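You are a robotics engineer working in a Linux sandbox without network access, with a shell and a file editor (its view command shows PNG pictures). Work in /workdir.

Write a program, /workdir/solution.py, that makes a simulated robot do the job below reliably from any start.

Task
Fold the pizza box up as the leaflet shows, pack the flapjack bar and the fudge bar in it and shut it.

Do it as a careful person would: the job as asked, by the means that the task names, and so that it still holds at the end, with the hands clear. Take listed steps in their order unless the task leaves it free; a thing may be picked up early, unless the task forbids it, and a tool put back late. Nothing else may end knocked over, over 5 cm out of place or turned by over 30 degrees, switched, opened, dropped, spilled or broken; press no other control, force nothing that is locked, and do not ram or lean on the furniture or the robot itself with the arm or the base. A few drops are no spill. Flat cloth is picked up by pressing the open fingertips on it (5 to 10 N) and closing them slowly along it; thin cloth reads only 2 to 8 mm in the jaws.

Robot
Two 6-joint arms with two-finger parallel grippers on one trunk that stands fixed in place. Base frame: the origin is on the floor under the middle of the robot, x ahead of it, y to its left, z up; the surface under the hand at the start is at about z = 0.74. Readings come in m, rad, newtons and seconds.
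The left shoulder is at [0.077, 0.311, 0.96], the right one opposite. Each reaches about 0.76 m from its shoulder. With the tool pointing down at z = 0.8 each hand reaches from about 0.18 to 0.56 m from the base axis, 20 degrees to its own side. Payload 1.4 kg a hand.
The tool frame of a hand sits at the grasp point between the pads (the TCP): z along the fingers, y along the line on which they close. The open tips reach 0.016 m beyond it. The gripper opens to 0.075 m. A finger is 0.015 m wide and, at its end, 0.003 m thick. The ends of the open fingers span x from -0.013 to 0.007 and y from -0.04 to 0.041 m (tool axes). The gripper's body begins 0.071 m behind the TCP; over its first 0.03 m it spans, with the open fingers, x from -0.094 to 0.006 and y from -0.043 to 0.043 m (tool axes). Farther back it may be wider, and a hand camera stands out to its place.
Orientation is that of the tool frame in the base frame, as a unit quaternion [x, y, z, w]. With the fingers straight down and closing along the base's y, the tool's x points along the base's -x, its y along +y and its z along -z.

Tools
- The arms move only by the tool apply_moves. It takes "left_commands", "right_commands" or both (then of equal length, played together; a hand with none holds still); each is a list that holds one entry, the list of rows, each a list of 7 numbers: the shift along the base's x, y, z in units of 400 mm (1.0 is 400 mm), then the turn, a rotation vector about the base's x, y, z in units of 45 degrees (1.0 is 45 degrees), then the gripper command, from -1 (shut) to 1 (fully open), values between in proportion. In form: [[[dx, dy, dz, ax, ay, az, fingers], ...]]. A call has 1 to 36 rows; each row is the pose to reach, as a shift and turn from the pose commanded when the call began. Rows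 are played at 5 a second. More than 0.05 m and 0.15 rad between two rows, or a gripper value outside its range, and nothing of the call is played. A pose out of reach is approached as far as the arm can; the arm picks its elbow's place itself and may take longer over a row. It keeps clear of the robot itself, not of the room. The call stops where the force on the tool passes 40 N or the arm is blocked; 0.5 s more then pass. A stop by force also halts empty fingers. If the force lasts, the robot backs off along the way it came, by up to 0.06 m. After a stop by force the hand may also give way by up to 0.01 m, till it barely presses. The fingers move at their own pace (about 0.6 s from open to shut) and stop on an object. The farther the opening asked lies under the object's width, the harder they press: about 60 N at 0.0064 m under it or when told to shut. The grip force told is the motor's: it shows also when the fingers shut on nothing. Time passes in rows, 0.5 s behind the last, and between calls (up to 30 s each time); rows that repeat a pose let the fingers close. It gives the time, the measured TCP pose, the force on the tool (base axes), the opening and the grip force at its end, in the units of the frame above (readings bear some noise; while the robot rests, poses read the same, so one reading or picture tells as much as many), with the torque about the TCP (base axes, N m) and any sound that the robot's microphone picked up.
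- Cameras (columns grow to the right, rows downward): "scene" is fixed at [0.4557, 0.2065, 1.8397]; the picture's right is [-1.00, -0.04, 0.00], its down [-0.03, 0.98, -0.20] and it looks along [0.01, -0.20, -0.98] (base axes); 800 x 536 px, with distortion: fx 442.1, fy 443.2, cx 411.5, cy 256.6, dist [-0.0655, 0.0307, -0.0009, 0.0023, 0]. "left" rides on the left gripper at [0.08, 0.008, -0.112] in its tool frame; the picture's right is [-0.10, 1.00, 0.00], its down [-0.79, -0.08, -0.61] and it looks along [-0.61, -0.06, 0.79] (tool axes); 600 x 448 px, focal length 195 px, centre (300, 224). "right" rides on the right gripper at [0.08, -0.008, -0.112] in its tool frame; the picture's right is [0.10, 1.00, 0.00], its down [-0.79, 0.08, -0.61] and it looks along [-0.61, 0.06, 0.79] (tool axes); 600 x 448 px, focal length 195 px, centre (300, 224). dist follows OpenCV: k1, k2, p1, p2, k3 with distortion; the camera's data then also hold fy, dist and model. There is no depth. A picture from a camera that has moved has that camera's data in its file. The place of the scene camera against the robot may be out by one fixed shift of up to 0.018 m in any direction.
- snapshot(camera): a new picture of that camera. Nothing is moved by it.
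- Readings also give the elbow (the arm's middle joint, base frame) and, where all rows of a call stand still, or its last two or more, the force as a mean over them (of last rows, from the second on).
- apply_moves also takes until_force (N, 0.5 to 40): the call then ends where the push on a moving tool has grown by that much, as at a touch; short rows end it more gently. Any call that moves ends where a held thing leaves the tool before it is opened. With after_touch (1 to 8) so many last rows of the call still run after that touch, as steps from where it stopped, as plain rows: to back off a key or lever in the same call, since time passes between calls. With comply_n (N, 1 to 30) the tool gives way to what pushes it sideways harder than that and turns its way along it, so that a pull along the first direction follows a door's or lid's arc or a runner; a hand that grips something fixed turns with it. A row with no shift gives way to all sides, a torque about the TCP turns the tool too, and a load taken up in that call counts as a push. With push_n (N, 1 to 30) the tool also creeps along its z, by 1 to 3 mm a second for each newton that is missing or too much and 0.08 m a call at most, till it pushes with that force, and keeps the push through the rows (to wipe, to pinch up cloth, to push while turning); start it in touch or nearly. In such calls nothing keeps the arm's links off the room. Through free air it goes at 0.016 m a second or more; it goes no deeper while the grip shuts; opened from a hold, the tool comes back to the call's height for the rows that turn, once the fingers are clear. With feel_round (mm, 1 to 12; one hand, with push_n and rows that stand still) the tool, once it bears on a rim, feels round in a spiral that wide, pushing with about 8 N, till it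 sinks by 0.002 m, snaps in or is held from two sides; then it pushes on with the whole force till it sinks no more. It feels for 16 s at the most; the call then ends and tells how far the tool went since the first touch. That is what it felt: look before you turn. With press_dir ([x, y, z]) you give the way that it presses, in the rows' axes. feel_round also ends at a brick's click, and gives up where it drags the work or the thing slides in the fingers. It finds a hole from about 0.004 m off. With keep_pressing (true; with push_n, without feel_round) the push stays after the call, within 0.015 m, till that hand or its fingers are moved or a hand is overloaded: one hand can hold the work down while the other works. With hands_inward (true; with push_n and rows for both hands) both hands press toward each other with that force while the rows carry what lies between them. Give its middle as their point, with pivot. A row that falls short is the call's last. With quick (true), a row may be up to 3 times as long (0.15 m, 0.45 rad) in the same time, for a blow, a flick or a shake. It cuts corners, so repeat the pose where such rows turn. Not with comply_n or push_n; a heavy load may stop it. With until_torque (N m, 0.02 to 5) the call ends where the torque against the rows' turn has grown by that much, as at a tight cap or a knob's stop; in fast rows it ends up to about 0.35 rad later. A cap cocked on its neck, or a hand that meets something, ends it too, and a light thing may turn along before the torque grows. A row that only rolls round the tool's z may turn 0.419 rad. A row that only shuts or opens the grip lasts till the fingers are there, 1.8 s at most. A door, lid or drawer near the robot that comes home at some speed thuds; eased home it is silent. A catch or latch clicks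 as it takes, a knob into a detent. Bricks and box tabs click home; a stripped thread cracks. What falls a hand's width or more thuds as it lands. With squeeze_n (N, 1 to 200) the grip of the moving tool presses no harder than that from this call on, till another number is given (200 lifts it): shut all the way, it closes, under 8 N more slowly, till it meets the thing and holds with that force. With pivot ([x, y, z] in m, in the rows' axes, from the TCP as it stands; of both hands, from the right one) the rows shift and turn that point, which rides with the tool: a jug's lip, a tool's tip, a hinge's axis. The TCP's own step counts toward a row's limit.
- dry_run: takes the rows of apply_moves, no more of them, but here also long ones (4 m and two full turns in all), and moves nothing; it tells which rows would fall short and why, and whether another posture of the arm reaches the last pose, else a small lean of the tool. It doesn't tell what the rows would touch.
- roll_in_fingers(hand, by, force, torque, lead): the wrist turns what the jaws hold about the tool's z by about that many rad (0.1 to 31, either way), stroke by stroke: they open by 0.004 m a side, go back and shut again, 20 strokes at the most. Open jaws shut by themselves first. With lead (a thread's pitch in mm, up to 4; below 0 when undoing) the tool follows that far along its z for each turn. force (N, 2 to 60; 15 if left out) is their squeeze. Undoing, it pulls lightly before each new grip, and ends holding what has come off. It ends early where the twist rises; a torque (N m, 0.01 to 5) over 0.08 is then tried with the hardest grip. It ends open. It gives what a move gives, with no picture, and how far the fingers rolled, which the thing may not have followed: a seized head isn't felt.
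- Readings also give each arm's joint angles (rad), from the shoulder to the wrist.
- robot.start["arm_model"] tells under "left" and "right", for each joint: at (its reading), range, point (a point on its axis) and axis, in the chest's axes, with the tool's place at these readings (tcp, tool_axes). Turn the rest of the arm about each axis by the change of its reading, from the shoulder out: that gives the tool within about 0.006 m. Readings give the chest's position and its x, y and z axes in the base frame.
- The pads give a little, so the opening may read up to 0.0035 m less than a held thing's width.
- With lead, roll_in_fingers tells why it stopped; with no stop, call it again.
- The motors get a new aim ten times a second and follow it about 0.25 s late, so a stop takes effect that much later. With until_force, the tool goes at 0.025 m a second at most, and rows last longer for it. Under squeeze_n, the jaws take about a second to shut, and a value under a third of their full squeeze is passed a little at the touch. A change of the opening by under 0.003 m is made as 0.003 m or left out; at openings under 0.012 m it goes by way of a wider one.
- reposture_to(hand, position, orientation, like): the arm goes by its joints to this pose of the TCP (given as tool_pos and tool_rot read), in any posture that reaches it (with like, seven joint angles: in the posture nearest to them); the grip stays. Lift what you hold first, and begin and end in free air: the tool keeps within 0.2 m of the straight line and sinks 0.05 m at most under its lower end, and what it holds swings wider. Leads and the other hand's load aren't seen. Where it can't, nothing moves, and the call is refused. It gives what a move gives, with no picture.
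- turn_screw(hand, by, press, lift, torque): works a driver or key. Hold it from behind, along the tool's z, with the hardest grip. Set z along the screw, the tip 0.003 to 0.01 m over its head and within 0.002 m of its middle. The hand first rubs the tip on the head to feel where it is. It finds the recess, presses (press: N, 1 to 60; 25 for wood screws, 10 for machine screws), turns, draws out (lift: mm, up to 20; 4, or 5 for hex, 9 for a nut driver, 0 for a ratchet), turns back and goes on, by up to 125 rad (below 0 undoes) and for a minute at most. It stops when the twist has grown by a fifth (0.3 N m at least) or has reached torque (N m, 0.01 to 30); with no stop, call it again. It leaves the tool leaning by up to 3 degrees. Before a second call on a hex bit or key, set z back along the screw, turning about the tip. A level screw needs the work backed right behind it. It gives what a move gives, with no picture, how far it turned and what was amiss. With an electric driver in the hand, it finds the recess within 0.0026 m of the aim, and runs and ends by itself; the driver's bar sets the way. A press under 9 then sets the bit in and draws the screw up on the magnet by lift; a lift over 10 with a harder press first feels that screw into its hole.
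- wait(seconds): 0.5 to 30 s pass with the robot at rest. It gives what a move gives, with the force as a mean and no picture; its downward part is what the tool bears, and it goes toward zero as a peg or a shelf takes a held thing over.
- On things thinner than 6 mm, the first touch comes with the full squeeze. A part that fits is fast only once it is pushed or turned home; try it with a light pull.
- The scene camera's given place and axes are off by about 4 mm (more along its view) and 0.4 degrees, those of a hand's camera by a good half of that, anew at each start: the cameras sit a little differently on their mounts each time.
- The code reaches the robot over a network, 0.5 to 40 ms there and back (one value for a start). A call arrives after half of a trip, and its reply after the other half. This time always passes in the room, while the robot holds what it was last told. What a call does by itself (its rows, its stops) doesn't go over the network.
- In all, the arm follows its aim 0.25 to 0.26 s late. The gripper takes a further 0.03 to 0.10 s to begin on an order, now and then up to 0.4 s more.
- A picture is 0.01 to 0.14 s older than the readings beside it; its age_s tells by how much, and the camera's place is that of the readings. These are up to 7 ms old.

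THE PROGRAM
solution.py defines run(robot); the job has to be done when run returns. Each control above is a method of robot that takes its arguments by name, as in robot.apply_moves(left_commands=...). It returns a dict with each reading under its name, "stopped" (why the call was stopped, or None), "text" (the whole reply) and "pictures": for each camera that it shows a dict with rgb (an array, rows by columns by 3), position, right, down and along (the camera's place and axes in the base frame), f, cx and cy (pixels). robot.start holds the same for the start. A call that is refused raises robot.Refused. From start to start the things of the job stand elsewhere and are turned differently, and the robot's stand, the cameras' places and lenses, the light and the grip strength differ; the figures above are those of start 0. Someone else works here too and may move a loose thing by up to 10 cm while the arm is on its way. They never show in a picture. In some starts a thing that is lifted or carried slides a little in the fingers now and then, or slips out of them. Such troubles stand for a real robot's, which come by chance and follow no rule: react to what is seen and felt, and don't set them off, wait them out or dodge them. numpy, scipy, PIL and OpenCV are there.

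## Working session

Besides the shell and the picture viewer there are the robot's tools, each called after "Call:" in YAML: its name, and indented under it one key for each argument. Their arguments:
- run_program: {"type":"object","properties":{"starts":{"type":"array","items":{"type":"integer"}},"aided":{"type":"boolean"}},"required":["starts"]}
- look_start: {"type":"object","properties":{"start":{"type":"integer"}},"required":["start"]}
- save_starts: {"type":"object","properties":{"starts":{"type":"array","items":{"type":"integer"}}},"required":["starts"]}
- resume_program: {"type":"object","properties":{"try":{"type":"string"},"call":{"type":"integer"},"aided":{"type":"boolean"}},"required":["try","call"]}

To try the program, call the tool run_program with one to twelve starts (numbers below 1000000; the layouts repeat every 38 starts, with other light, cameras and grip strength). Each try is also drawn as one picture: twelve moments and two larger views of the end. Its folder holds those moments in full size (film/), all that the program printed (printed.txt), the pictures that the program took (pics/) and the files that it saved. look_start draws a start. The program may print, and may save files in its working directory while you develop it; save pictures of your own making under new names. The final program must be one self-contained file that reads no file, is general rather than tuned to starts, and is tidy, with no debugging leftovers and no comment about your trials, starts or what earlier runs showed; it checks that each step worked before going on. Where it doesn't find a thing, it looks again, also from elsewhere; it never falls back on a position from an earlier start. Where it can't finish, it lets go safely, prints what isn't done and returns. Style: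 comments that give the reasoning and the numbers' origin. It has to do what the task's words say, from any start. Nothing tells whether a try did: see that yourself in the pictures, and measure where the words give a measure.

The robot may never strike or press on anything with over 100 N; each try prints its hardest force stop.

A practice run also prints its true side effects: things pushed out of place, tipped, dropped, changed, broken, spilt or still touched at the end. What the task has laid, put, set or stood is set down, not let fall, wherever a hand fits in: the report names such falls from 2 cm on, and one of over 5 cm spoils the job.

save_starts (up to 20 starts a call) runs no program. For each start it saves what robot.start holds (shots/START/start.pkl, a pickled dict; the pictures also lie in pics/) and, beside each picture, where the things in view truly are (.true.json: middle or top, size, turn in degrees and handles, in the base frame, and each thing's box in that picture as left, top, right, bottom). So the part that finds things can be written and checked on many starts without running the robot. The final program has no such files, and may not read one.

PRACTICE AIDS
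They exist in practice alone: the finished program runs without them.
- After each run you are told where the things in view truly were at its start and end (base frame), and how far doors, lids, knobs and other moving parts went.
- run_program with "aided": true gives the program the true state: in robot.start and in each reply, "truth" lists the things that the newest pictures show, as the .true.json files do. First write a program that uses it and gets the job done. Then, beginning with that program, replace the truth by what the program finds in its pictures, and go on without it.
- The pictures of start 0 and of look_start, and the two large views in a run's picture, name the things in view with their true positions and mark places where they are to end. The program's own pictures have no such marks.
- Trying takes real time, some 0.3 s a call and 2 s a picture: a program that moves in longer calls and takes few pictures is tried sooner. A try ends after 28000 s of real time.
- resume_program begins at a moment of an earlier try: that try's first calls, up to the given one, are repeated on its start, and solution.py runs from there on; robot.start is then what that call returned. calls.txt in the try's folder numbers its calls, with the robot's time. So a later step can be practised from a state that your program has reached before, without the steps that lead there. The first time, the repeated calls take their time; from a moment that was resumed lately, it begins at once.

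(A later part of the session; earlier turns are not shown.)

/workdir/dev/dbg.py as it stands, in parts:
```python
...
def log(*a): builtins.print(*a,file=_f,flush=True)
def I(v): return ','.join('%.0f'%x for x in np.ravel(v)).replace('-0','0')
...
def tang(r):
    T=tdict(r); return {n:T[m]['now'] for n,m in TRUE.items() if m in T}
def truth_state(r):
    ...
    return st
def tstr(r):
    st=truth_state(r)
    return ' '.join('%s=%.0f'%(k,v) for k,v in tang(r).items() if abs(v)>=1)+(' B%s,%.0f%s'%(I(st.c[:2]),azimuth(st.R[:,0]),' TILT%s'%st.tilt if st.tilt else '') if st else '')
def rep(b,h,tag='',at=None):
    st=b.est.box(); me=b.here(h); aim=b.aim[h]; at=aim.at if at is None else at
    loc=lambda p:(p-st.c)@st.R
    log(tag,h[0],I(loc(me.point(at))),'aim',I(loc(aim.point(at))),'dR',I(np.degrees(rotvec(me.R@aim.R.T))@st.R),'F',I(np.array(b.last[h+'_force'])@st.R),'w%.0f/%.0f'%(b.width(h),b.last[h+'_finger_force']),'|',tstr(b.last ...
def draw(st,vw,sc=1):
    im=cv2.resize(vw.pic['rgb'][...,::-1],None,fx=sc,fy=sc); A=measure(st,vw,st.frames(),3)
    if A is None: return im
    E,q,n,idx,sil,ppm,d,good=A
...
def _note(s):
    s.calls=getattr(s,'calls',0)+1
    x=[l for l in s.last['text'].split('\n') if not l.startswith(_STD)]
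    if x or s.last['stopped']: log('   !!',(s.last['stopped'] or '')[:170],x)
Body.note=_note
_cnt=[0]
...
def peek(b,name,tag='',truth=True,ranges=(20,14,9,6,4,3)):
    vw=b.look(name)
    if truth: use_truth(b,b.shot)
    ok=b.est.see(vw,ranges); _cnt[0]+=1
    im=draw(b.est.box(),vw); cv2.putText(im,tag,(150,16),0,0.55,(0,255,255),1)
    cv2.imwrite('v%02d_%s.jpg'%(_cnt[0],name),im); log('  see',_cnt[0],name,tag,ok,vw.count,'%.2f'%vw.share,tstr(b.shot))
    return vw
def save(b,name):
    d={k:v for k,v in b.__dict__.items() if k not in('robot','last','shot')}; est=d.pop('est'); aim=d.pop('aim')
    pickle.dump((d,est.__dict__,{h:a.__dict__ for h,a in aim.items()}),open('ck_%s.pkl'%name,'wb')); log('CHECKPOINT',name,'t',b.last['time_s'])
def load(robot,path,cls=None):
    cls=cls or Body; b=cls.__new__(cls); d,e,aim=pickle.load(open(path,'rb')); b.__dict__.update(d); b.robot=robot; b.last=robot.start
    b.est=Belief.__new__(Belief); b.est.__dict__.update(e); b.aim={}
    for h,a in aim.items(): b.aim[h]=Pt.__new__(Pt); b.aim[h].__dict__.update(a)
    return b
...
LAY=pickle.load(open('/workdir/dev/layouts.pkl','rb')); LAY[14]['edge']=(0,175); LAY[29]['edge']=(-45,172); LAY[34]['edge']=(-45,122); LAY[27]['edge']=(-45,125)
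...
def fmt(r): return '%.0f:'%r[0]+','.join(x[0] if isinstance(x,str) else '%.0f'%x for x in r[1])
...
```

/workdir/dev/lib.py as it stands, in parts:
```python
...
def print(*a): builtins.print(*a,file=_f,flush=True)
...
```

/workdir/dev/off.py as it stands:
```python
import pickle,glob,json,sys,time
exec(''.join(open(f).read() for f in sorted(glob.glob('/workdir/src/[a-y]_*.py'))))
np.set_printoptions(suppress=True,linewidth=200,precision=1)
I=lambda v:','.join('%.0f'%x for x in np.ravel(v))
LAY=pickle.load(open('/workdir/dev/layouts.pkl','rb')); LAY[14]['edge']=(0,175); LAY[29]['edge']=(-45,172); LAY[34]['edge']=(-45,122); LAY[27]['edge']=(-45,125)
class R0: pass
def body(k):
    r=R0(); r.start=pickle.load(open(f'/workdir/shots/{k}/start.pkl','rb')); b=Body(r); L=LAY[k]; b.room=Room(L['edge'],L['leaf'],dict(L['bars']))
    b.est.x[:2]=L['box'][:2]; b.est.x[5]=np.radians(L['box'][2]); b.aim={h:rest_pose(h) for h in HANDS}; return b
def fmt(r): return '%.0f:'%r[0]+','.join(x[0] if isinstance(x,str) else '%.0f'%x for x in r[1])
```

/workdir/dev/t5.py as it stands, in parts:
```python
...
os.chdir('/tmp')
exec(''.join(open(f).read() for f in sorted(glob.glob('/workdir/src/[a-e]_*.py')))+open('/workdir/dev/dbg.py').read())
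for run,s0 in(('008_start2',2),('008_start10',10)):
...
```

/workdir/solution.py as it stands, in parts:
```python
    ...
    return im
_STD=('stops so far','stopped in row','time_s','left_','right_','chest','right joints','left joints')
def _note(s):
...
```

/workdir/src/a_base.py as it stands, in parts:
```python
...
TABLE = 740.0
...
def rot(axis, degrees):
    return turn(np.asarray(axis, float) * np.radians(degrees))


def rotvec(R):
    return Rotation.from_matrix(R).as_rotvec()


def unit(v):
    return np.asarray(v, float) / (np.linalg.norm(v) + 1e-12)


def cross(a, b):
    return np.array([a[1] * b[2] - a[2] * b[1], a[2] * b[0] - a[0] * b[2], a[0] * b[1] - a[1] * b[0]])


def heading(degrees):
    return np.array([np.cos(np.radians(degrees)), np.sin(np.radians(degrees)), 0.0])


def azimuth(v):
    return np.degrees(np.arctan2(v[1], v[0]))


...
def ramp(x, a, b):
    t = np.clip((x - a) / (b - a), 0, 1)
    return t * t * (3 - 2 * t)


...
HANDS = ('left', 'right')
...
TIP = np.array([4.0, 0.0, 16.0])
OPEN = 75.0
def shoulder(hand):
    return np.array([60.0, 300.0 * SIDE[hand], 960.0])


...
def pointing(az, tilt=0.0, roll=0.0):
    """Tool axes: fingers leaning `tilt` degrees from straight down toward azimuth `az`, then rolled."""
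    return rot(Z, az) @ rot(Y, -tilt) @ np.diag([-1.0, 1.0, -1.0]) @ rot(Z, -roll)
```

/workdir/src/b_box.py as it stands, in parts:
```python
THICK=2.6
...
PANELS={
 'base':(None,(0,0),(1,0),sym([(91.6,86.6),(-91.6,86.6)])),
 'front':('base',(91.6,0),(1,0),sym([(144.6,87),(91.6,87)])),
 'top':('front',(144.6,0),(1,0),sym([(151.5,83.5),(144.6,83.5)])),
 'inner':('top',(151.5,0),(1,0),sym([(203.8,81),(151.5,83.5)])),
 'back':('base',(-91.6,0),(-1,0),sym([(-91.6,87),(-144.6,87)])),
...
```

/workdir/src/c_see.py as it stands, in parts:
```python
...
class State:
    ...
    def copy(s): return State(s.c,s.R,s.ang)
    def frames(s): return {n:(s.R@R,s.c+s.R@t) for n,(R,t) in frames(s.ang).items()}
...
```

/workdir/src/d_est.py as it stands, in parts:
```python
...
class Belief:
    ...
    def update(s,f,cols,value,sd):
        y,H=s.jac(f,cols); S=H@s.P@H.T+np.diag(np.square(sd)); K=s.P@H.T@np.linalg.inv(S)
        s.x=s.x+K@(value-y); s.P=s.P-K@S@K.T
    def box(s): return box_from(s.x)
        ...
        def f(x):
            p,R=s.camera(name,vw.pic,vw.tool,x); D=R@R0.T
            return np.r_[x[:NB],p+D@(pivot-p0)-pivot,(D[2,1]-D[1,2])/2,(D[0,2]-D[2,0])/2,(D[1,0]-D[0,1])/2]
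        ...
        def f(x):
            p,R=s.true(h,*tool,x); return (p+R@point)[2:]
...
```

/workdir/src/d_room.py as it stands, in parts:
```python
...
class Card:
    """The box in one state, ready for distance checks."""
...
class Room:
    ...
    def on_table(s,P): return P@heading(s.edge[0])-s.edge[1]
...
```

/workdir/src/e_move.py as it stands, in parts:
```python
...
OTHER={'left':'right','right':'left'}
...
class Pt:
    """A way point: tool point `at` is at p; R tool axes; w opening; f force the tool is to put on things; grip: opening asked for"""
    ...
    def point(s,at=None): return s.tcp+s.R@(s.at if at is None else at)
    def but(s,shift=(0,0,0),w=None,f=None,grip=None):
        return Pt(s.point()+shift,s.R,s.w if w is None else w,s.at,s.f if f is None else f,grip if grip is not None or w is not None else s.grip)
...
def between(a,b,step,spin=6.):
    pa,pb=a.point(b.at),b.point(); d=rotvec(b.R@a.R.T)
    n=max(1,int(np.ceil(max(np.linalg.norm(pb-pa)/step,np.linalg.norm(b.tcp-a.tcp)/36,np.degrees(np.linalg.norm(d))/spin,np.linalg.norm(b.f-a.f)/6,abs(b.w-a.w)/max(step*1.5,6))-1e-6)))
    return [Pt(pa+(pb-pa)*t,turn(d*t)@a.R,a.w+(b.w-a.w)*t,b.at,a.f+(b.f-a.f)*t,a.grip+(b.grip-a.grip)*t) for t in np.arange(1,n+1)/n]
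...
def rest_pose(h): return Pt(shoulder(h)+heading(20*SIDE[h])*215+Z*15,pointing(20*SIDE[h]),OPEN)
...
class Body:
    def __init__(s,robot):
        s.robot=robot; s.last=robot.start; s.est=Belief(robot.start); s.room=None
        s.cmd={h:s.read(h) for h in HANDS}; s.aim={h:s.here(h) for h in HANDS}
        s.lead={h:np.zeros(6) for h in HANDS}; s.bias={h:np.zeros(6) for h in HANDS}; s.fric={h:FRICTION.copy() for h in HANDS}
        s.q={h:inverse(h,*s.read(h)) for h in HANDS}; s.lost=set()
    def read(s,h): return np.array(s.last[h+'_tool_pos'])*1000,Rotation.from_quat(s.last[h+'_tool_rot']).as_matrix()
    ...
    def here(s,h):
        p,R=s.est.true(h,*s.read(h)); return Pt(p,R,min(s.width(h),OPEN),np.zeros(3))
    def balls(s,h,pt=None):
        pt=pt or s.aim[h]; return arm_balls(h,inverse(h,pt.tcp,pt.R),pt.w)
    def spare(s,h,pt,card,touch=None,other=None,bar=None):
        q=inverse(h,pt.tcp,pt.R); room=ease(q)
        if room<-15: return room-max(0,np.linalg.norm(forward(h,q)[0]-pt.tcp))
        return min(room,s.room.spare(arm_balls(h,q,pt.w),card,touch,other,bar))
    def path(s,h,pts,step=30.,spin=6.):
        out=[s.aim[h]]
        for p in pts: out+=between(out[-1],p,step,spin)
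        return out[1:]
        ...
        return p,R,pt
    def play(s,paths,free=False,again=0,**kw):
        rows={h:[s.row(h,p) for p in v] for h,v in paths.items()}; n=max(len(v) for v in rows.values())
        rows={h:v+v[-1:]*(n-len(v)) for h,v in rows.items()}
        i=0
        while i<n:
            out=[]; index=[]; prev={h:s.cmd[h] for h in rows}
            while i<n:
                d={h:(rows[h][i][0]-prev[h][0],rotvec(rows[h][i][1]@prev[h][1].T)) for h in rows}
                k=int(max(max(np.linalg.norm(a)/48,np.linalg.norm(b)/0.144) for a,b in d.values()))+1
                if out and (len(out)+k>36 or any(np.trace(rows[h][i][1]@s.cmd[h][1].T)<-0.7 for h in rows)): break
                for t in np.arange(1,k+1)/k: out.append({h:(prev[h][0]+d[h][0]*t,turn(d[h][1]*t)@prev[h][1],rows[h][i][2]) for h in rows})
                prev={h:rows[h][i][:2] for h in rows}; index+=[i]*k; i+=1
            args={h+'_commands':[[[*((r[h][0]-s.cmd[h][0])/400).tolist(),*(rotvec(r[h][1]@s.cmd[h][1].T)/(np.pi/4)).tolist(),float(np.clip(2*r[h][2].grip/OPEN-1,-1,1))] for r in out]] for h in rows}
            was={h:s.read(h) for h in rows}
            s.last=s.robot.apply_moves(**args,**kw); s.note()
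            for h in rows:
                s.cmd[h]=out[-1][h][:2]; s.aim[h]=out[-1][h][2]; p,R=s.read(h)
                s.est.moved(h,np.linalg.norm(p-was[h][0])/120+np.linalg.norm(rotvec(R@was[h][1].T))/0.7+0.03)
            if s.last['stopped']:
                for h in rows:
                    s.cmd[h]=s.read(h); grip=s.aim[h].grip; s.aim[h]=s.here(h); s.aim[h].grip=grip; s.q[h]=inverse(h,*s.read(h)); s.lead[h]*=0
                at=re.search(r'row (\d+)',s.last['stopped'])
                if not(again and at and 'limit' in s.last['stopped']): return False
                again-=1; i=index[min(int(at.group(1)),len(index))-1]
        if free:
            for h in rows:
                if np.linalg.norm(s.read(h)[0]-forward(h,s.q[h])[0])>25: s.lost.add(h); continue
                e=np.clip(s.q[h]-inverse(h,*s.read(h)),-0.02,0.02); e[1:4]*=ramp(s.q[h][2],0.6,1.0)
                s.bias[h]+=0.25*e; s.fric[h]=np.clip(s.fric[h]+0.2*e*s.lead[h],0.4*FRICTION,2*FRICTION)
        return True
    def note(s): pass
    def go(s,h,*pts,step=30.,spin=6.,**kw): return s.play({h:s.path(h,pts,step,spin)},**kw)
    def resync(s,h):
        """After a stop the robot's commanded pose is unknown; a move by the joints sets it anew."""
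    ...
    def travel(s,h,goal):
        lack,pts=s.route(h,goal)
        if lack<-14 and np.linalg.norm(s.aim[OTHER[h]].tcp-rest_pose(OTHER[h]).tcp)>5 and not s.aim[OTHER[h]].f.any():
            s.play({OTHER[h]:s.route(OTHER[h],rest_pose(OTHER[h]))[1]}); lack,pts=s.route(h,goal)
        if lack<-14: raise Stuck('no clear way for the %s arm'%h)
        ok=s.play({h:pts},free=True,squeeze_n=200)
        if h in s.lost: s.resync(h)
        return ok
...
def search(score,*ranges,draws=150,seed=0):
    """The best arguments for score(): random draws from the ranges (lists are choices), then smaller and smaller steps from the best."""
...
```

```bash
cd /workdir; for d in $(ls -d runs/* | tail -4); do echo $d; stat -c '%y' $d/solution.py $d/out.txt | cut -c12-19 | tr '\n' ' '; cat $d/out.txt | sed 's/ dR.* w/ w/; s/ B[0-9].*//; s/  see [0-9]* right  True//; s/stopped in row//' | cut -c1-90 | tr '\n' ';'; echo; done
```

```text
runs/025_start0
22:16:26 22:19:33  293 0.91 ; 217 0.90 ;side- 13:r,-1,-7,-0; 214 0.91 ;d17 42,29,66 r -10,-65,-2 aim -7,-69,3 w59/0 | side-=4; 195 0.99 side-=4;d17 64,46,62 r -11,-65,-3 aim -7,-69,3 w55/0 | side-=5;   hold 1 side-=5; 215 0.98 side-=5;d17 64,46,62 r -11,-63,-3 aim -7,-69,3 w52/0 | side-=6;   hold 1 side-=6; 199 0.93 side-=6;d17 64,45,62 r -12,-63,-3 aim -7,-69,3 w52/0 | side-=5;   hold 1 side-=5; 201 0.97 side-=5;d17 64,46,62 r -11,-65,-3 aim -7,-69,3 w54/0 | side-=5;   hold 1 side-=5; 199 0.99 side-=5;d17 64,45,62 r -10,-66,-2 aim -7,-69,3 w54/0 | side-=5;   hold 1 side-=5; 196 0.97 side-=5;side+ 13:r,1,-1,-5; 198 0.91 side-=5;d17 42,29,66 r -4,68,-1 aim -1,69,3 w60/0 | side+=6 side-=5; 194 0.87 side+=6 side-=5;d17 64,45,62 r -6,72,-1 aim -1,69,3 w54/0 | side+=16 side-=5;   hold 1 side+=16 side-=5; 161 0.91 side+=16 side-=5;d19 64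,36,62 r -4,71,0 aim -1,68,3 w54/0 | side+=59 side-=5;   hold 1 side+=59 side-=5; 255 0.90 side+=28 side-=5;   !!  28 (right hand): the held thing left the tool; the commanded pose is now the measur;d23 145,46,16 r -14,66,19 aim -14,66,19 w3/7 | side+=134 side-=5;   hold 3 side+=130 side-=5; 236 0.93 side+=73 side-=5;d36 145,46,24 r -16,55,-3 aim -1,51,3 w13/0 | side+=135 side-=5 fear+=-2 bear+=-2;   hold 3 side+=132 side-=5 fear+=-1 bear+=-1; 249 0.92 side+=76 side-=5 fear+=-1 bear+=-1;d36 145,46,24 r -20,59,-2 aim -1,51,3 w15/0 | side+=126 side-=5 fear+=-1 bear+=-1;   hold 3 side+=126 side-=5 fear+=-1 bear+=-1; 220 0.91 side+=78 side-=5 fear+=-1 bear+=-1;176.70648980140686;
runs/025_start20
22:16:26 22:18:39  314 0.86 ; 239 0.95 ;side- 13:r,-1,0,0; 220 0.89 ;d17 42,29,66 r 2,-70,-2 aim 1,-69,3 w60/6 | side-=40; 179 0.96 side-=14;d19 64,37,62 r 3,-66,-1 aim 0,-68,3 w54/2 | side-=58;   hold 1 side-=58; 239 0.90 side-=28;d23 145,46,16 r 4,-82,11 aim 0,-63,3 w43/8 | side-=86;   hold 3 side-=86; 279 0.89 side-=47;   !!  29 (right hand): the held thing left the tool; the commanded pose is now the measur;d34 145,46,22 r 2,-61,28 aim 2,-61,28 w14/1 | side-=123;   hold 3 side-=123; 257 0.88 side-=72;d36 145,46,24 r 7,-54,-4 aim 0,-51,3 w16/4 | side-=139 fear-=-8 bear-=-8;   hold 3 side-=139 fear-=-9 bear-=-9; 215 0.89 side-=80;side+ -10:r,1,70,-0; 111 0.87 side-=80;   !!  ["right hand out of reach, approached as far as the arm can: row 3 (row 3: the arm ;d17 42,29,66 r 73,79,1 aim 70,69,3 w75/0 | side-=80;   !!  ["right hand out of reach, approached as far as the arm can: row 1 (row 1: the arm ; 111 0.83 side-=80;   !!  3 (right hand): the force on the tool passed its limit at 46 N (the readings are fr;   !!  ["right hand out of reach, approached as far as the arm can: row 1 (row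 1: the arm ;d17 42,29,66 r 71,80,1 aim 70,70,3 w75/0 | side-=80;   !!  ["right hand out of reach, approached as far as the arm can: row 1 (row 1: the arm ; 101 0.85 side-=80;   !!  4 (right hand): the force on the tool passed its limit at 45 N (the readings are fr;   !!  ["right hand out of reach, approached as far as the arm can: row 1 (row 1: the arm ;d17 42,29,66 r 65,81,1 aim 70,70,3 w75/0 | side-=80;   !!  ["right hand out of reach, approached as far as the arm can: row 1 (row 1: the arm ; 104 0.79 side-=80;   !!  2 (right hand): the arm was blocked (hand on something outside); the commanded pose;   !!  ["right hand out of reach, approached as far as the arm can: row 4 (row 4: the arm ;d17 42,29,66 r 76,81,5 aim 70,70,3 w75/0 | side-=80;   !!  ["right hand out of reach, approached as far as the arm can: row 1 (row 1: the arm ; 106 0.83 side-=80;   !!  2 (right hand): the arm was blocked (hand on something outside); the commanded pose;   !!  ["right hand out of reach, approached as far as the arm can: row 5 (row 5: the arm ;d17 42,29,66 r 69,79,1 aim 70,70,3 w75/0 | side-=80;   !!  ["right hand out of reach, approached as far as the arm can: row 1 (row 1: the arm ; 102 0.73 side-=80;   !!  ["right hand out of reach, approached as far as the arm can: row 1 (row 1: the arm ;   !!  3 (right hand): the arm was blocked (hand on something outside); the commanded pose;d17 42,29,66 r 66,111,17 aim 66,111,17 w75/0 | side-=80; 144 0.89 side-=80;122.91804528236389;
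runs/025_start27
22:16:25 22:19:46  306 0.90 ; 212 0.83 ;side- 13:r,-1,-2,-0; 185 0.82 ;d17 42,29,66 r -5,-61,-4 aim -1,-69,3 w57/0 | side-=7; 166 0.90 side-=7;d17 64,44,62 r -2,-63,-5 aim -2,-69,3 w52/0 | side-=7;   hold 1 side-=7; 176 0.85 side-=7;d17 64,44,62 r -3,-65,-3 aim -2,-69,3 w55/0 | side-=8;   hold 1 side-=8; 169 0.82 side-=8;d17 64,43,62 r -1,-66,-5 aim -2,-69,3 w52/0 | side-=21;   hold 1 side-=21; 139 0.82 side-=21;   !!  19 (right hand): the held thing left the tool; the commanded pose is now the measur;d21 86,46,55 r -3,-80,36 aim -3,-80,36 w46/0 | side-=36;   hold 3 side-=36; 245 0.80 side-=36;d27 145,46,18 r 1,-57,-5 aim -2,-60,3 w10/4 | side-=137 fear-=-4 bear-=-4;   hold 3 side-=137 fear-=-5 bear-=-5; 226 0.75 side-=78;side+ 13:r,1,6,0; 175 0.80 side-=78;d17 42,29,66 r 7,71,-3 aim 6,69,3 w58/0 | side+=10 side-=78; 143 0.75 side+=10 side-=78;d18 64,42,62 r 5,71,-3 aim 6,69,3 w53/0 | side+=14 side-=78;   hold 1 side+=14 side-=78; 155 0.69 side+=14 side-=78;d18 64,38,62 r 5,72,-2 aim 6,68,3 w54/0 | side+=53 side-=77;   hold 1 side+=53 side-=77; 146 0.75 side+=25 side-=77;d22 92,46,53 r 0,72,-3 aim 6,65,3 w46/4 | side+=74 side-=77;   hold 3 side+=75 side-=77; 219 0.81 side+=39 side-=77;d29 145,46,19 r -4,64,-4 aim 6,58,3 w9/3 | side+=136 side-=77 fear+=-3 bear+=-3;   hold 3 side+=135 side-=77 fear+=-2 bear+=-2; 241 0.84 side+=76 side-=77 fear+=-1 bear+=-1;d36 145,46,24 r -8,57,-3 aim 6,51,3 w14/3 | side+=138 side-=77 fear+=-7 bear+=-7;   hold 3 side+=138 side-=77 fear+=-7 bear+=-7; 237 0.82 side+=81 side-=77;189.12141585350037;
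runs/025_start9
22:16:25 22:19:15  286 0.87 ; 274 0.89 ;side- 13:r,-1,0,0; 191 0.74 ;d17 42,29,66 r -5,-63,2 aim 0,-70,3 w57/0 | side-=6; 166 0.79 side-=6;d17 64,45,62 r -4,-63,2 aim 0,-69,3 w52/0 | side-=6;   hold 1 side-=6; 194 0.83 side-=6;   !!  18 (right hand): the held thing left the tool; the commanded pose is now the measur;d17 64,44,62 r -4,-86,39 aim -4,-86,39 w55/0 | side-=25;   hold 1 side-=25; 144 0.76 side-=25;d22 92,46,53 r 0,-57,2 aim 0,-65,3 w44/0 | side-=101;   hold 3 side-=101; 261 0.86 side-=55;d36 145,46,24 r -3,-51,4 aim 0,-51,3 w17/9 | side-=140 fear-=-9 bear-=-9;   hold 3 side-=140 fear-=-11 bear-=-11; 215 0.76 side-=80;side+ 13:r,1,6,0; 198 0.86 side-=80;d17 42,29,66 r 4,67,2 aim 6,69,3 w60/0 | side-=80; 191 0.76 side-=80;d17 42,29,66 r 3,68,2 aim 6,70,3 w60/0 | side-=80; 203 0.83 side-=80;d17 42,29,66 r 2,67,1 aim 6,70,3 w59/0 | side+=6 side-=79; 192 0.79 side+=6 side-=79;d17 64,45,62 r 2,72,0 aim 6,69,3 w52/2 | side+=58 side-=79;   hold 1 side+=57 side-=79; 217 0.79 side+=28 side-=79;   !!  5 (right hand): the force on the tool passed its limit at 40 N (the readings are fr;   !!  24 (right hand): the held thing left the tool; the commanded pose is now the measur;d23 145,46,16 r 0,67,24 aim 0,67,24 w8/2 | side+=129 side-=79;   hold 3 side+=129 side-=79; 238 0.86 side+=72 side-=79;d36 145,46,24 r 5,50,2 aim 6,51,3 w19/7 | side+=140 side-=79 fear+=-11 bear+=-11;   hold 3 side+=142 side-=79 fear+=-16 bear+=-16; 247 0.80 side+=82 side-=79;159.65936994552612;
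```

```bash
cd /workdir; cat > src/f_fold.py <<'EOF'
KEEP,GIVE=0.65,12.
# flap: the crease it turns about, its length, where along the crease the fingers may go
FLAPS={'side+':('side+',53.,(-70,70)),'side-':('side-',53.,(-70,70)),'wing+':('wing+',45.3,(-285,-208)),'wing-':('wing-',45.3,(-285,-208)),
       'flap':('flap',44.9,(-52,52)),'inner':('top',59.2,(-24,24)),'front':('front',59.,(-60,60))}
def crease_frame(st,name,along=0):
    """A point of the crease, and the direction across it, away from the parent panel."""
    parent,p,d,_=PANELS[name]; R,t=st.frames()[parent]; d=np.array([*d,0.]); p=np.array([*p,0.])+abs(d[[1,0,2]])*along
    return t+R@p,R@d
def with_angles(st,angles):
    st=st.copy(); st.ang.update(angles); return st
def bent(name,angle): return {'top':angle/2,'inner':angle/2} if name=='inner' else {name:angle}
def bend(st,name): return st.ang['top']+st.ang['inner'] if name=='inner' else st.ang[name]
def arc(r,degrees): return r*heading(degrees)[:2]
class Jaws:
    """A hand whose jaws close across a level crease. Places are (out from the crease, up from the card's middle); lean > 0 tips the hand the way the flap folds."""
    def __init__(s,st,crease,h,sign,along,pitch):
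        s.h,s.sign=h,sign; s.p,out=crease_frame(st,crease,along); s.out=unit(out*[1,1,0]); s.axis=cross(s.out,Z); s.p[2]=TABLE+THICK/2
        y=s.out*sign; s.R=rot(y,pitch)@np.array([cross(y,-Z),y,-Z]).T; s.tip=TIP-X*10*ramp(s.R[2,0],-0.1,0.1)
    def pose(s,which,place,lean,w,f=(0,0),grip=None):
        """which: -1 puts the inner fingertip at the place, 1 the outer one, 0 the point between them."""
        return Pt(s.p+s.out*place[0]+Z*place[1],rot(s.axis,lean)@s.R,w,s.tip+Y*which*s.sign*w/2,s.out*f[0]+Z*f[1],grip)
    def pin(s,d,lean,w,press=0,grip=None,up=0): return s.pose(-1,(-d,THICK/2+up),lean,w,(0,-press),grip)
    def place(s,p): return np.array([(p-s.p)@s.out,p[2]-s.p[2]])
def rate(b,h,keys,others=(None,)):
    m=np.inf
    for pt,card,touch in keys:
        for other in others:
            m=min(m,b.spare(h,pt,card,touch,other))
            if m<-15: return m
    return min(m,12)+0.1*min(m,40)
# ---------------------------------------------------------------- folding a flap with one hand
MOST_LEAN=46.
def pinch_steps(L,d,start,goal,lean0=0.):
    """(flap angle, lean of the hand, opening) while one fingertip pins the card d inside the crease and the other carries the flap's edge round."""
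    out=[]; A=np.array([-d,THICK/2]); lean=lean0
    for th in np.r_[np.arange(start,goal,1.),goal]:
        E=arc(L,th)-A; psi,far=azimuth(E),np.linalg.norm(E)
        if not out: overlap=far*np.sin(np.radians(psi-lean0))
        stuck=psi-np.degrees(np.arcsin(min(overlap/far,1)))
        lean=max(lean,min(max(min(stuck,lean+1) if th-lean<58 else lean0,th-78 if th>78 else lean0),MOST_LEAN))
        if lean>=MOST_LEAN and th-lean<40: out.append((th,lean,out[-1][2])); break
        w=max(far*np.cos(np.radians(psi-lean))+THICK/2*abs(np.sin(np.radians(th-lean))),0)
        if th>90+lean: w=(d*np.sin(np.radians(th))+THICK)/np.sin(np.radians(th-lean))
        out.append((th,lean,w))
    return np.array(out)
def plan_pinch(b,st,name,draws=100):
    crease,L,span=FLAPS[name]; now=bend(st,name); touch=(name,crease,PANELS[crease][0])+('top','inner')*(name=='front')
    cards=[Card(with_angles(st,bent(name,a))) for a in(now,max(now,60),145)]
    def score(h,sign,along,pitch):
        J=Jaws(st,crease,h,sign,along,pitch); d=OPEN-5-L
        keys=[(J.pin(d,MOST_LEAN,58),cards[1],touch),(J.pin(d,-4,OPEN),cards[0],touch),(J.pin(20,0,OPEN,up=70),cards[0],touch)]
        if name!='front': keys.append((J.pin(L-17,MOST_LEAN,15),cards[2],touch))
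        return rate(b,h,keys)-0.12*abs(pitch)-abs(along-np.mean(span))*0.02+min(b.room.on_table(J.p-J.out*15)-10,0)
    return search(score,list(HANDS),[1,-1],span,(-40,40),draws=draws)
def pinch_pass(b,name,how,goal,press,squeeze,hold=0):
    crease,L,_=FLAPS[name]; st=b.est.box(); J=Jaws(st,crease,*how); h=J.h; now=bend(st,name)+5*(name=='front')
    lean0=-4*(1-ramp(now,6,14)); d=min(OPEN-5-L*np.cos(np.radians(now)),L-17 if goal<152 else L-10); S=pinch_steps(L,d,now,goal,lean0); w0=min(S[0,2]+14,OPEN)
    high=L*np.sin(np.radians(now))+12+52*(name=='front'); above=J.pin(d,lean0,w0,up=high)
    if np.linalg.norm(b.aim[h].point(above.at)-above.point())>60: b.travel(h,J.pin(d,lean0,w0,up=high+20))
    b.go(h,above,step=15,free=True,squeeze_n=200)
    off=(above.point()-b.here(h).point(above.at))*[1,1,0]
    rows=b.path(h,[J.pin(d,lean0,w0,up=4).but(off*0.7),J.pin(d,lean0,w0,press)],step=12); rows+=rows[-1:]
    rows+=between(rows[-1],J.pin(d,lean0,S[0,2],press,S[0,2]-25),2.7); rows+=rows[-1:]*3
    t=np.r_[0,np.cumsum(np.maximum(abs(np.diff(S[:,1]))/6,abs(np.diff(S[:,2]))/4))+1e-6]
    for k in np.linspace(0,t[-1],int(t[-1])+2)[1:]:
        th,lean,w=(np.interp(k,t,S[:,i]) for i in range(3)); rows.append(J.pin(d,lean,w,press,max(w-25+17*ramp(th,100,135),0)))
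    b.play({h:rows},again=2,carry_on=S[-1,0]>100,squeeze_n=squeeze); rep(b,h,'d%.0f %s'%(d,I(S[-1])))
    if hold: b.wait(hold)
    b.go(h,J.pin(d,lean,OPEN,press*0.5),J.pin(d,lean*0.6,OPEN,3),J.pin(d,0,OPEN,up=max(high,L*np.sin(np.radians(min(KEEP*(S[-1,0]-GIVE),90)))+14+50*(name=='front'))),step=15,spin=8,squeeze_n=200)
def fold_flap(b,name,least,most=145):
    r=plan_pinch(b,b.est.box(),name); log(name,fmt(r)); how=r[1]; h=how[0]
    b.travel(h,Jaws(b.est.box(),FLAPS[name][0],*how).pin(15,0,OPEN,up=30+55*(name=='front'))); peek(b,h)
    for k in range(8):
        now=bend(b.est.box(),name)
        if now>least: return
        if now<3 and name!='front': pinch_pass(b,name,how,50,22,12)
        elif now<20: pinch_pass(b,name,how,66,20,10,hold=1+2*(name=='front'))
        else: pinch_pass(b,name,how,most,21,12,hold=3)
        peek(b,h)
# ---------------------------------------------------------------- holding the card down
HOLD=18.
def leaning(h,p,tilt,side,roll):
    az=azimuth(p-shoulder(h)); return rot(heading(az),side)@pointing(az,tilt,roll)
def hold_pose(st,h,u,v,tilt,side,roll,up=0,press=0):
    p=st.c+st.R@[u,v,THICK]; R=leaning(h,p,tilt,side,roll)
    return Pt(p+Z*up,R,0,TIP-X*10*ramp(R[2,0],-0.1,0.1),-Z*press)
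def plan_hold(b,st,h,span,cards,others,draws=120,first=None):
    def score(u,v,*lean):
        pt=hold_pose(st,h,u,v,*lean); keys=[(pt,c,('base','back','lid','front')) for c in cards]
        m=rate(b,h,keys[:1],others)
        if m>-15: m=min(m,rate(b,h,keys[1:]+[(pt.but(Z*65),cards[0],())]))
        return m-0.06*np.hypot(*lean[:2])-0.01*abs(lean[2])+min(b.room.on_table(pt.point())-20,0)
    if first is not None and score(*first)>4: return score(*first),first
    return search(score,span,(-65,65),(-15,50),(-40,40),(-100,100),draws=draws)
def hold_down(b,h,how):
    if b.holding.get(h)==how: return
    let_go(b,h); st=b.est.box(); b.travel(h,hold_pose(st,h,*how,up=65))
    down=hold_pose(st,h,*how,press=HOLD); b.go(h,hold_pose(st,h,*how,up=6),down,down,step=14,again=1); b.holding[h]=how; rep(b,h,'hold')
def let_go(b,h):
    if b.holding.pop(h,None) is not None: pt=b.aim[h].but(f=(0,0,0)); b.go(h,pt,pt.but(Z*65),step=20)
def make_way(b,h):
    let_go(b,h); b.travel(h,rest_pose(h))
def with_holder(b,st,plan,span,draws=120):
    """The better of the two ways to share the work between the hands: (score, working hand's arguments, holding hand's)."""
    best=(-np.inf,None,None)
    for h in HANDS:
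        score,how,keys=plan(h)
        if score>max(best[0],-15):
            held=plan_hold(b,st,OTHER[h],span,[k[1] for k in keys[::2]],[b.balls(h,k[0]) for k in keys],draws,b.holding.get(OTHER[h]))
            best=max(best,(min(score,held[0]+3),how,held[1]),key=lambda f:f[0])
        elif score>best[0]: best=(score,how,None)
    return best
def take_hold(b,h,hold):
    if b.holding.get(OTHER[h])!=hold: make_way(b,h)
    hold_down(b,OTHER[h],hold)
def settle(b,h,pt,times=2,most=18):
    """Push on until the soft arm has really got to the pose."""
    shift=np.zeros(3)
    for _ in range(times):
        shift+=pt.point()-b.here(h).point(pt.at); shift*=min(1,most/np.linalg.norm(shift)); b.play({h:[pt.but(shift)]*2})
    return shift
# ---------------------------------------------------------------- the ears
EAR_ARM=38.
def ear_pose(st,name,angle,h,tilt,side,roll,twist,gap=0,up=0,push=0):
    """The shut fingers against the outer face of an ear, some 20 mm below its top."""
    su,sv=(1 if name[0]=='f' else -1),(1 if name[-1]=='+' else -1)
    corner=st.c+st.R@[88.2*su,86.6*sv,0]; R=rot(Z,-su*sv*twist*(angle-70))@leaning(h,corner,tilt,side,roll)
    F,t=with_angles(st,{name:angle}).frames()[name]; n=unit(F[:,2]*[1,1,0]); p=t+F@[(88.2+EAR_ARM)*su,134*sv,0]
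    neck=np.array([-8.,0,16-min(21/max(-R[2,2],0.5),30)]); reach=max(11,n@R@(TIP-X*5-neck)+4)
    return Pt(p-n*(reach+THICK/2+gap)+Z*up,R,0,neck,n*push)
def plan_ear(b,st,name,draws=100):
    touch=(name,'side'+name[-1]); start=st.ang[name]; cards=[Card(with_angles(st,{name:a})) for a in(start,70,140)]
    def keys(*how): return [(ear_pose(st,name,start,*how,gap=7),cards[0],touch),(ear_pose(st,name,70,*how),cards[1],touch),(ear_pose(st,name,140,*how),cards[2],touch),(ear_pose(st,name,start,*how,gap=7,up=45),cards[0],())]
    def plan(h):
        score,how=search(lambda *x:rate(b,h,keys(h,*x))-0.1*np.hypot(*x[:2])-0.01*abs(x[2]),(-15,45),(-30,30),(-100,100),(0,0.01),draws=draws)
        return score,[h]+how,keys(h,*how)
    return with_holder(b,st,plan,(-300,70) if name[0]=='f' else (-70,130),draws)
def fold_ear(b,name,goal=142):
    r=plan_ear(b,b.est.box(),name); log(name,fmt(r),I(r[2])); _,how,hold=r; h=how[0]; take_hold(b,h,hold)
    st=b.est.box(); b.travel(h,ear_pose(st,name,st.ang[name],*how,gap=8,up=45)); peek(b,h)
    st=b.est.box(); start=st.ang[name]; pose=lambda a,**k:ear_pose(st,name,a,*how,**k)
    rows=b.path(h,[pose(start,gap=8,up=45),pose(start,gap=8),pose(start)],step=12)
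    rows+=[pose(a,push=0.6+2.0*a/140) for a in np.linspace(start,goal,int((goal-start)/12)+2)[1:]]
    b.play({h:rows}); rep(b,h,'swept'); settle(b,h,rows[-1]); rep(b,h,'settled'); b.wait(2)
    b.go(h,pose(120,push=1),pose(100),pose(80,gap=2),pose(80,gap=2,up=45),step=14); peek(b,h)
# ---------------------------------------------------------------- the front wall
ROLL_LEAN=36.
def roll_poses(J,start):
    """The outer finger ploughs the wall upright; then the inner one, from above, turns the inner wall down against it."""
    lift=[]
    for a in np.r_[np.arange(start,91,9.),92]:
        lean=-np.interp(a,[30,70],[24,ROLL_LEAN]); over=np.interp(a,[50,90],[19,12])
        tip=arc(53,a)+arc(1.3,a-90)-arc(over,max(a,90+lean)); f=arc(np.interp(a,[start,92],[2,7]),max(a,90+lean)+90)
        lift.append(J.pose(1,tip,lean,OPEN,f))
    down=[]
    for a in np.arange(160,271,10.):
        lean=-np.interp(a,[160,270],[ROLL_LEAN,0]); tip=arc(53,90)+arc(6.9,45+a/2)+arc(np.interp(a,[160,270],[38,28]),a)+arc(1.3,a-90)
        w=(1.3-tip[0])/np.cos(np.radians(lean)); z=tip[1]+w*np.sin(np.radians(lean))
        down.append(J.pose(1,(1.3,z),lean,w,(-np.interp(z,[26,43],[9,7]),-np.interp(a,[160,200,270],[0,3,1])),w-np.interp(a,[200,270],[0,5])))
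    return lift,down
def plan_roll(b,st,draws=100):
    touch=('front','top','inner','fear+','fear-'); cards=[Card(with_angles(st,a)) for a in({},{'front':90},{'front':90,'top':90,'inner':90})]
    def keys(*how):
        J=Jaws(st,'front',*how); first=J.pose(1,arc(40,st.ang['front']-10),-24,OPEN)
        return [(J.pose(1,(1.3,42),-ROLL_LEAN,OPEN),cards[1],touch),(first,cards[0],touch),(J.pose(1,(1.3,9),0,10),cards[2],touch),(J.pose(1,(60,75),-10,OPEN),cards[0],touch)]
    def plan(h):
        score,how=search(lambda *x:rate(b,h,keys(h,*x))-0.1*abs(x[2])-0.04*abs(x[1]),[1,-1],(-45,45),(-40,40),draws=draws)
        return score,[h]+how,keys(h,*how)
    return with_holder(b,st,plan,(-75,0),draws)
def roll_over(b):
    r=plan_roll(b,b.est.box()); log('roll',fmt(r),I(r[2])); _,how,hold=r; h=how[0]; take_hold(b,h,hold)
    J=Jaws(b.est.box(),'front',*how); b.travel(h,J.pose(1,(66,95),-10,OPEN)); peek(b,h)
    st=b.est.box(); J=Jaws(st,'front',*how); a=st.ang['front']; lift,down=roll_poses(J,a); x,z=J.place(lift[0].point())
    rows=b.path(h,[J.pose(1,(arc(59,a)[0]+9,arc(53,a)[1]+8),-10,OPEN),J.pose(1,(x+9,z),-24,OPEN)],step=12)
    b.play({h:rows}); rep(b,h,'under')
    b.go(h,*lift,step=9); rep(b,h,'up'); peek(b,h)
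    b.go(h,*down[:5],step=6,squeeze_n=15); rep(b,h,'half'); peek(b,h)
    b.go(h,*down[5:],down[-1],step=6); rep(b,h,'down'); peek(b,h)
    b.go(h,J.pose(1,(1.3,26),0,18,(-6,0)),J.pose(1,(1.3,9),0,18,(-6,0)),J.pose(1,(1.3,9),0,10,(-3,0),0),J.pose(1,(1.3,9),0,10,(-3,0),0),step=6,squeeze_n=40); rep(b,h,'squeeze'); b.wait(1.5); rep(b,h)
    b.go(h,J.pose(0,(-3,9),0,30),J.pose(0,(-3,80),0,30),step=14,squeeze_n=200); peek(b,h)
EOF
python3 - <<'EOF'
s=open('/workdir/src/e_move.py').read()
s=s.replace("def play(s,paths,free=False,again=0,**kw):","def play(s,paths,free=False,again=0,carry_on=False,**kw):")
s=s.replace("if not(again and at and 'limit' in s.last['stopped']): return False","if not(again and at and ('limit' in s.last['stopped'] or carry_on and 'left the tool' in s.last['stopped'])): return False")
s=s.replace("s.lost=set()","s.lost=set(); s.holding={}")
s=s.replace("    def note(s): pass\n","    def note(s): pass\n    def wait(s,seconds): s.last=s.robot.wait(seconds=seconds); s.note()\n")
open('/workdir/src/e_move.py','w').write(s)
s=open('/workdir/dev/dbg.py').read()
s=s.replace("est=d.pop('est'); aim=d.pop('aim')","est=d.pop('est'); aim=d.pop('aim'); d['room']=d['room'].__dict__")
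s=s.replace("    b.est=Belief.__new__","    r=Room.__new__(Room); r.__dict__.update(b.room); b.room=r\n    b.est=Belief.__new__")
s=s.replace("(s.last['stopped'] or '')[:170],x)","(s.last['stopped'] or '')[11:75],[l[:140] for l in x])")
s=s.replace("'aim',I(loc(aim.point(at))),'dR',I(np.degrees(rotvec(me.R@aim.R.T))@st.R),","'err',I(loc(me.point(at))-loc(aim.point(at))),")
s=s.replace("def tstr(r):\n    st=truth_state(r)\n    return ' '.join('%s=%.0f'%(k,v) for k,v in tang(r).items() if abs(v)>=1)+(' B%s,%.0f%s'%(I(st.c[:2]),azimuth(st.R[:,0]),' TILT%s'%st.tilt if st.tilt else '') if st else '')",
"""_was={}
def tstr(r):
    st=truth_state(r); out=[]
    for k,v in tang(r).items():
        if abs(v-_was.get(k,0))>=1.5: out.append('%s=%.0f'%(k,v)); _was[k]=v
    if st:
        B=np.r_[st.c[:2],azimuth(st.R[:,0])]
        if (abs(B-_was.get('B',0))>[4,4,2]).any(): out.append('B'+I(B)); _was['B']=B
        if st.tilt: out.append('TILT%s'%st.tilt)
    return ' '.join(out)""")
s=s.replace("log('  see',_cnt[0],name,tag,ok,vw.count,'%.2f'%vw.share,tstr(b.shot))","log('  v%d'%_cnt[0],'' if ok else 'FAIL',tstr(b.shot))")
open('/workdir/dev/dbg.py','w').write(s)
EOF
cat > dev/t10.py <<'EOF'
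exec(open('/workdir/dev/off.py').read())
for k in (0,1,2,4,9,10,16,19,21,27,29):
    b=body(k); t=time.time(); st=b.est.box(); st.ang.update({'side+':80,'side-':80}); out=[fmt(plan_pinch(b,st,'inner'))]; st.ang.update(bent('inner',80))
    for n in('fear-','fear+','bear-','bear+'): out.append(fmt(plan_ear(b,st,n))); st.ang[n]=83
    out.append(fmt(plan_pinch(b,st,'front'))); st.ang['front']=30; out.append(fmt(plan_roll(b,st)))
    print(k,I(LAY[k]['box']),*out,'%.1f'%(time.time()-t))
EOF
python3 dev/t10.py
```

```text
0 442,-146,53 -4:l,1,2,-27 8:r,28,3,21,0 13:r,-1,0,-98,0 14:r,0,0,10,0 14:r,-3,2,8,0 4:r,1,43,-10 2:l,1,22,-21 8.4
1 388,-151,66 -2:r,1,15,-5 12:r,6,3,-100,0 12:l,0,1,-100,0 14:r,0,0,10,0 13:r,-5,2,40,0 5:r,1,6,-6 4:l,1,1,-11 8.9
2 393,-17,41 -2:l,1,24,-3 12:r,17,4,100,0 14:l,0,0,-57,0 14:r,-1,0,0,0 10:r,-9,8,2,0 5:l,1,7,-6 4:l,1,0,-13 8.6
4 464,-81,22 -15:r,-1,12,1 11:r,20,2,98,0 12:l,13,1,-87,0 14:r,-1,0,0,0 2:r,0,0,-14,0 -6:l,1,39,-31 -68:l,-1,45,24 7.1
9 403,-129,26 -5:l,1,18,-32 13:r,4,3,100,0 13:l,11,2,-44,0 10:r,0,0,9,0 10:r,-2,0,20,0 4:r,-1,-24,-3 -3:l,1,45,-29 7.9
10 351,-53,70 -2:l,1,19,-5 13:l,4,1,-97,0 14:l,-0,-0,-6,0 14:r,0,0,10,0 9:r,3,10,-59,0 5:r,1,6,-6 5:l,1,-0,-0 8.5
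16 387,-144,68 -2:r,1,24,-4 12:r,6,3,-100,0 14:l,-0,-1,-12,0 14:r,-0,-0,64,0 13:r,-3,3,42,0 5:r,1,6,-6 4:l,1,3,-8 8.4
19 361,-73,37 -2:l,1,15,-8 12:r,12,-4,-15,0 14:l,-1,0,-40,0 14:r,0,0,9,0 1:l,2,-2,62,0 5:r,-1,-3,-8 4:l,1,5,-13 8.1
21 404,-72,34 -3:l,1,24,-17 12:r,11,3,100,0 14:l,-0,1,-43,0 14:r,-1,0,0,0 14:r,-2,0,18,0 4:l,1,23,-12 2:l,1,21,-22 8.4
27 403,-56,55 -2:l,1,19,-5 11:r,28,-5,1,0 14:l,-1,0,-21,0 14:r,0,-1,15,0 12:r,-2,1,21,0 4:l,1,6,-9 4:l,1,5,-6 8.0
29 406,-162,63 -3:r,1,24,-10 12:r,9,4,-100,0 14:l,5,-1,-12,0 14:r,-1,0,20,0 12:r,0,-0,45,0 5:r,1,6,-6 4:l,1,0,-17 8.4
```

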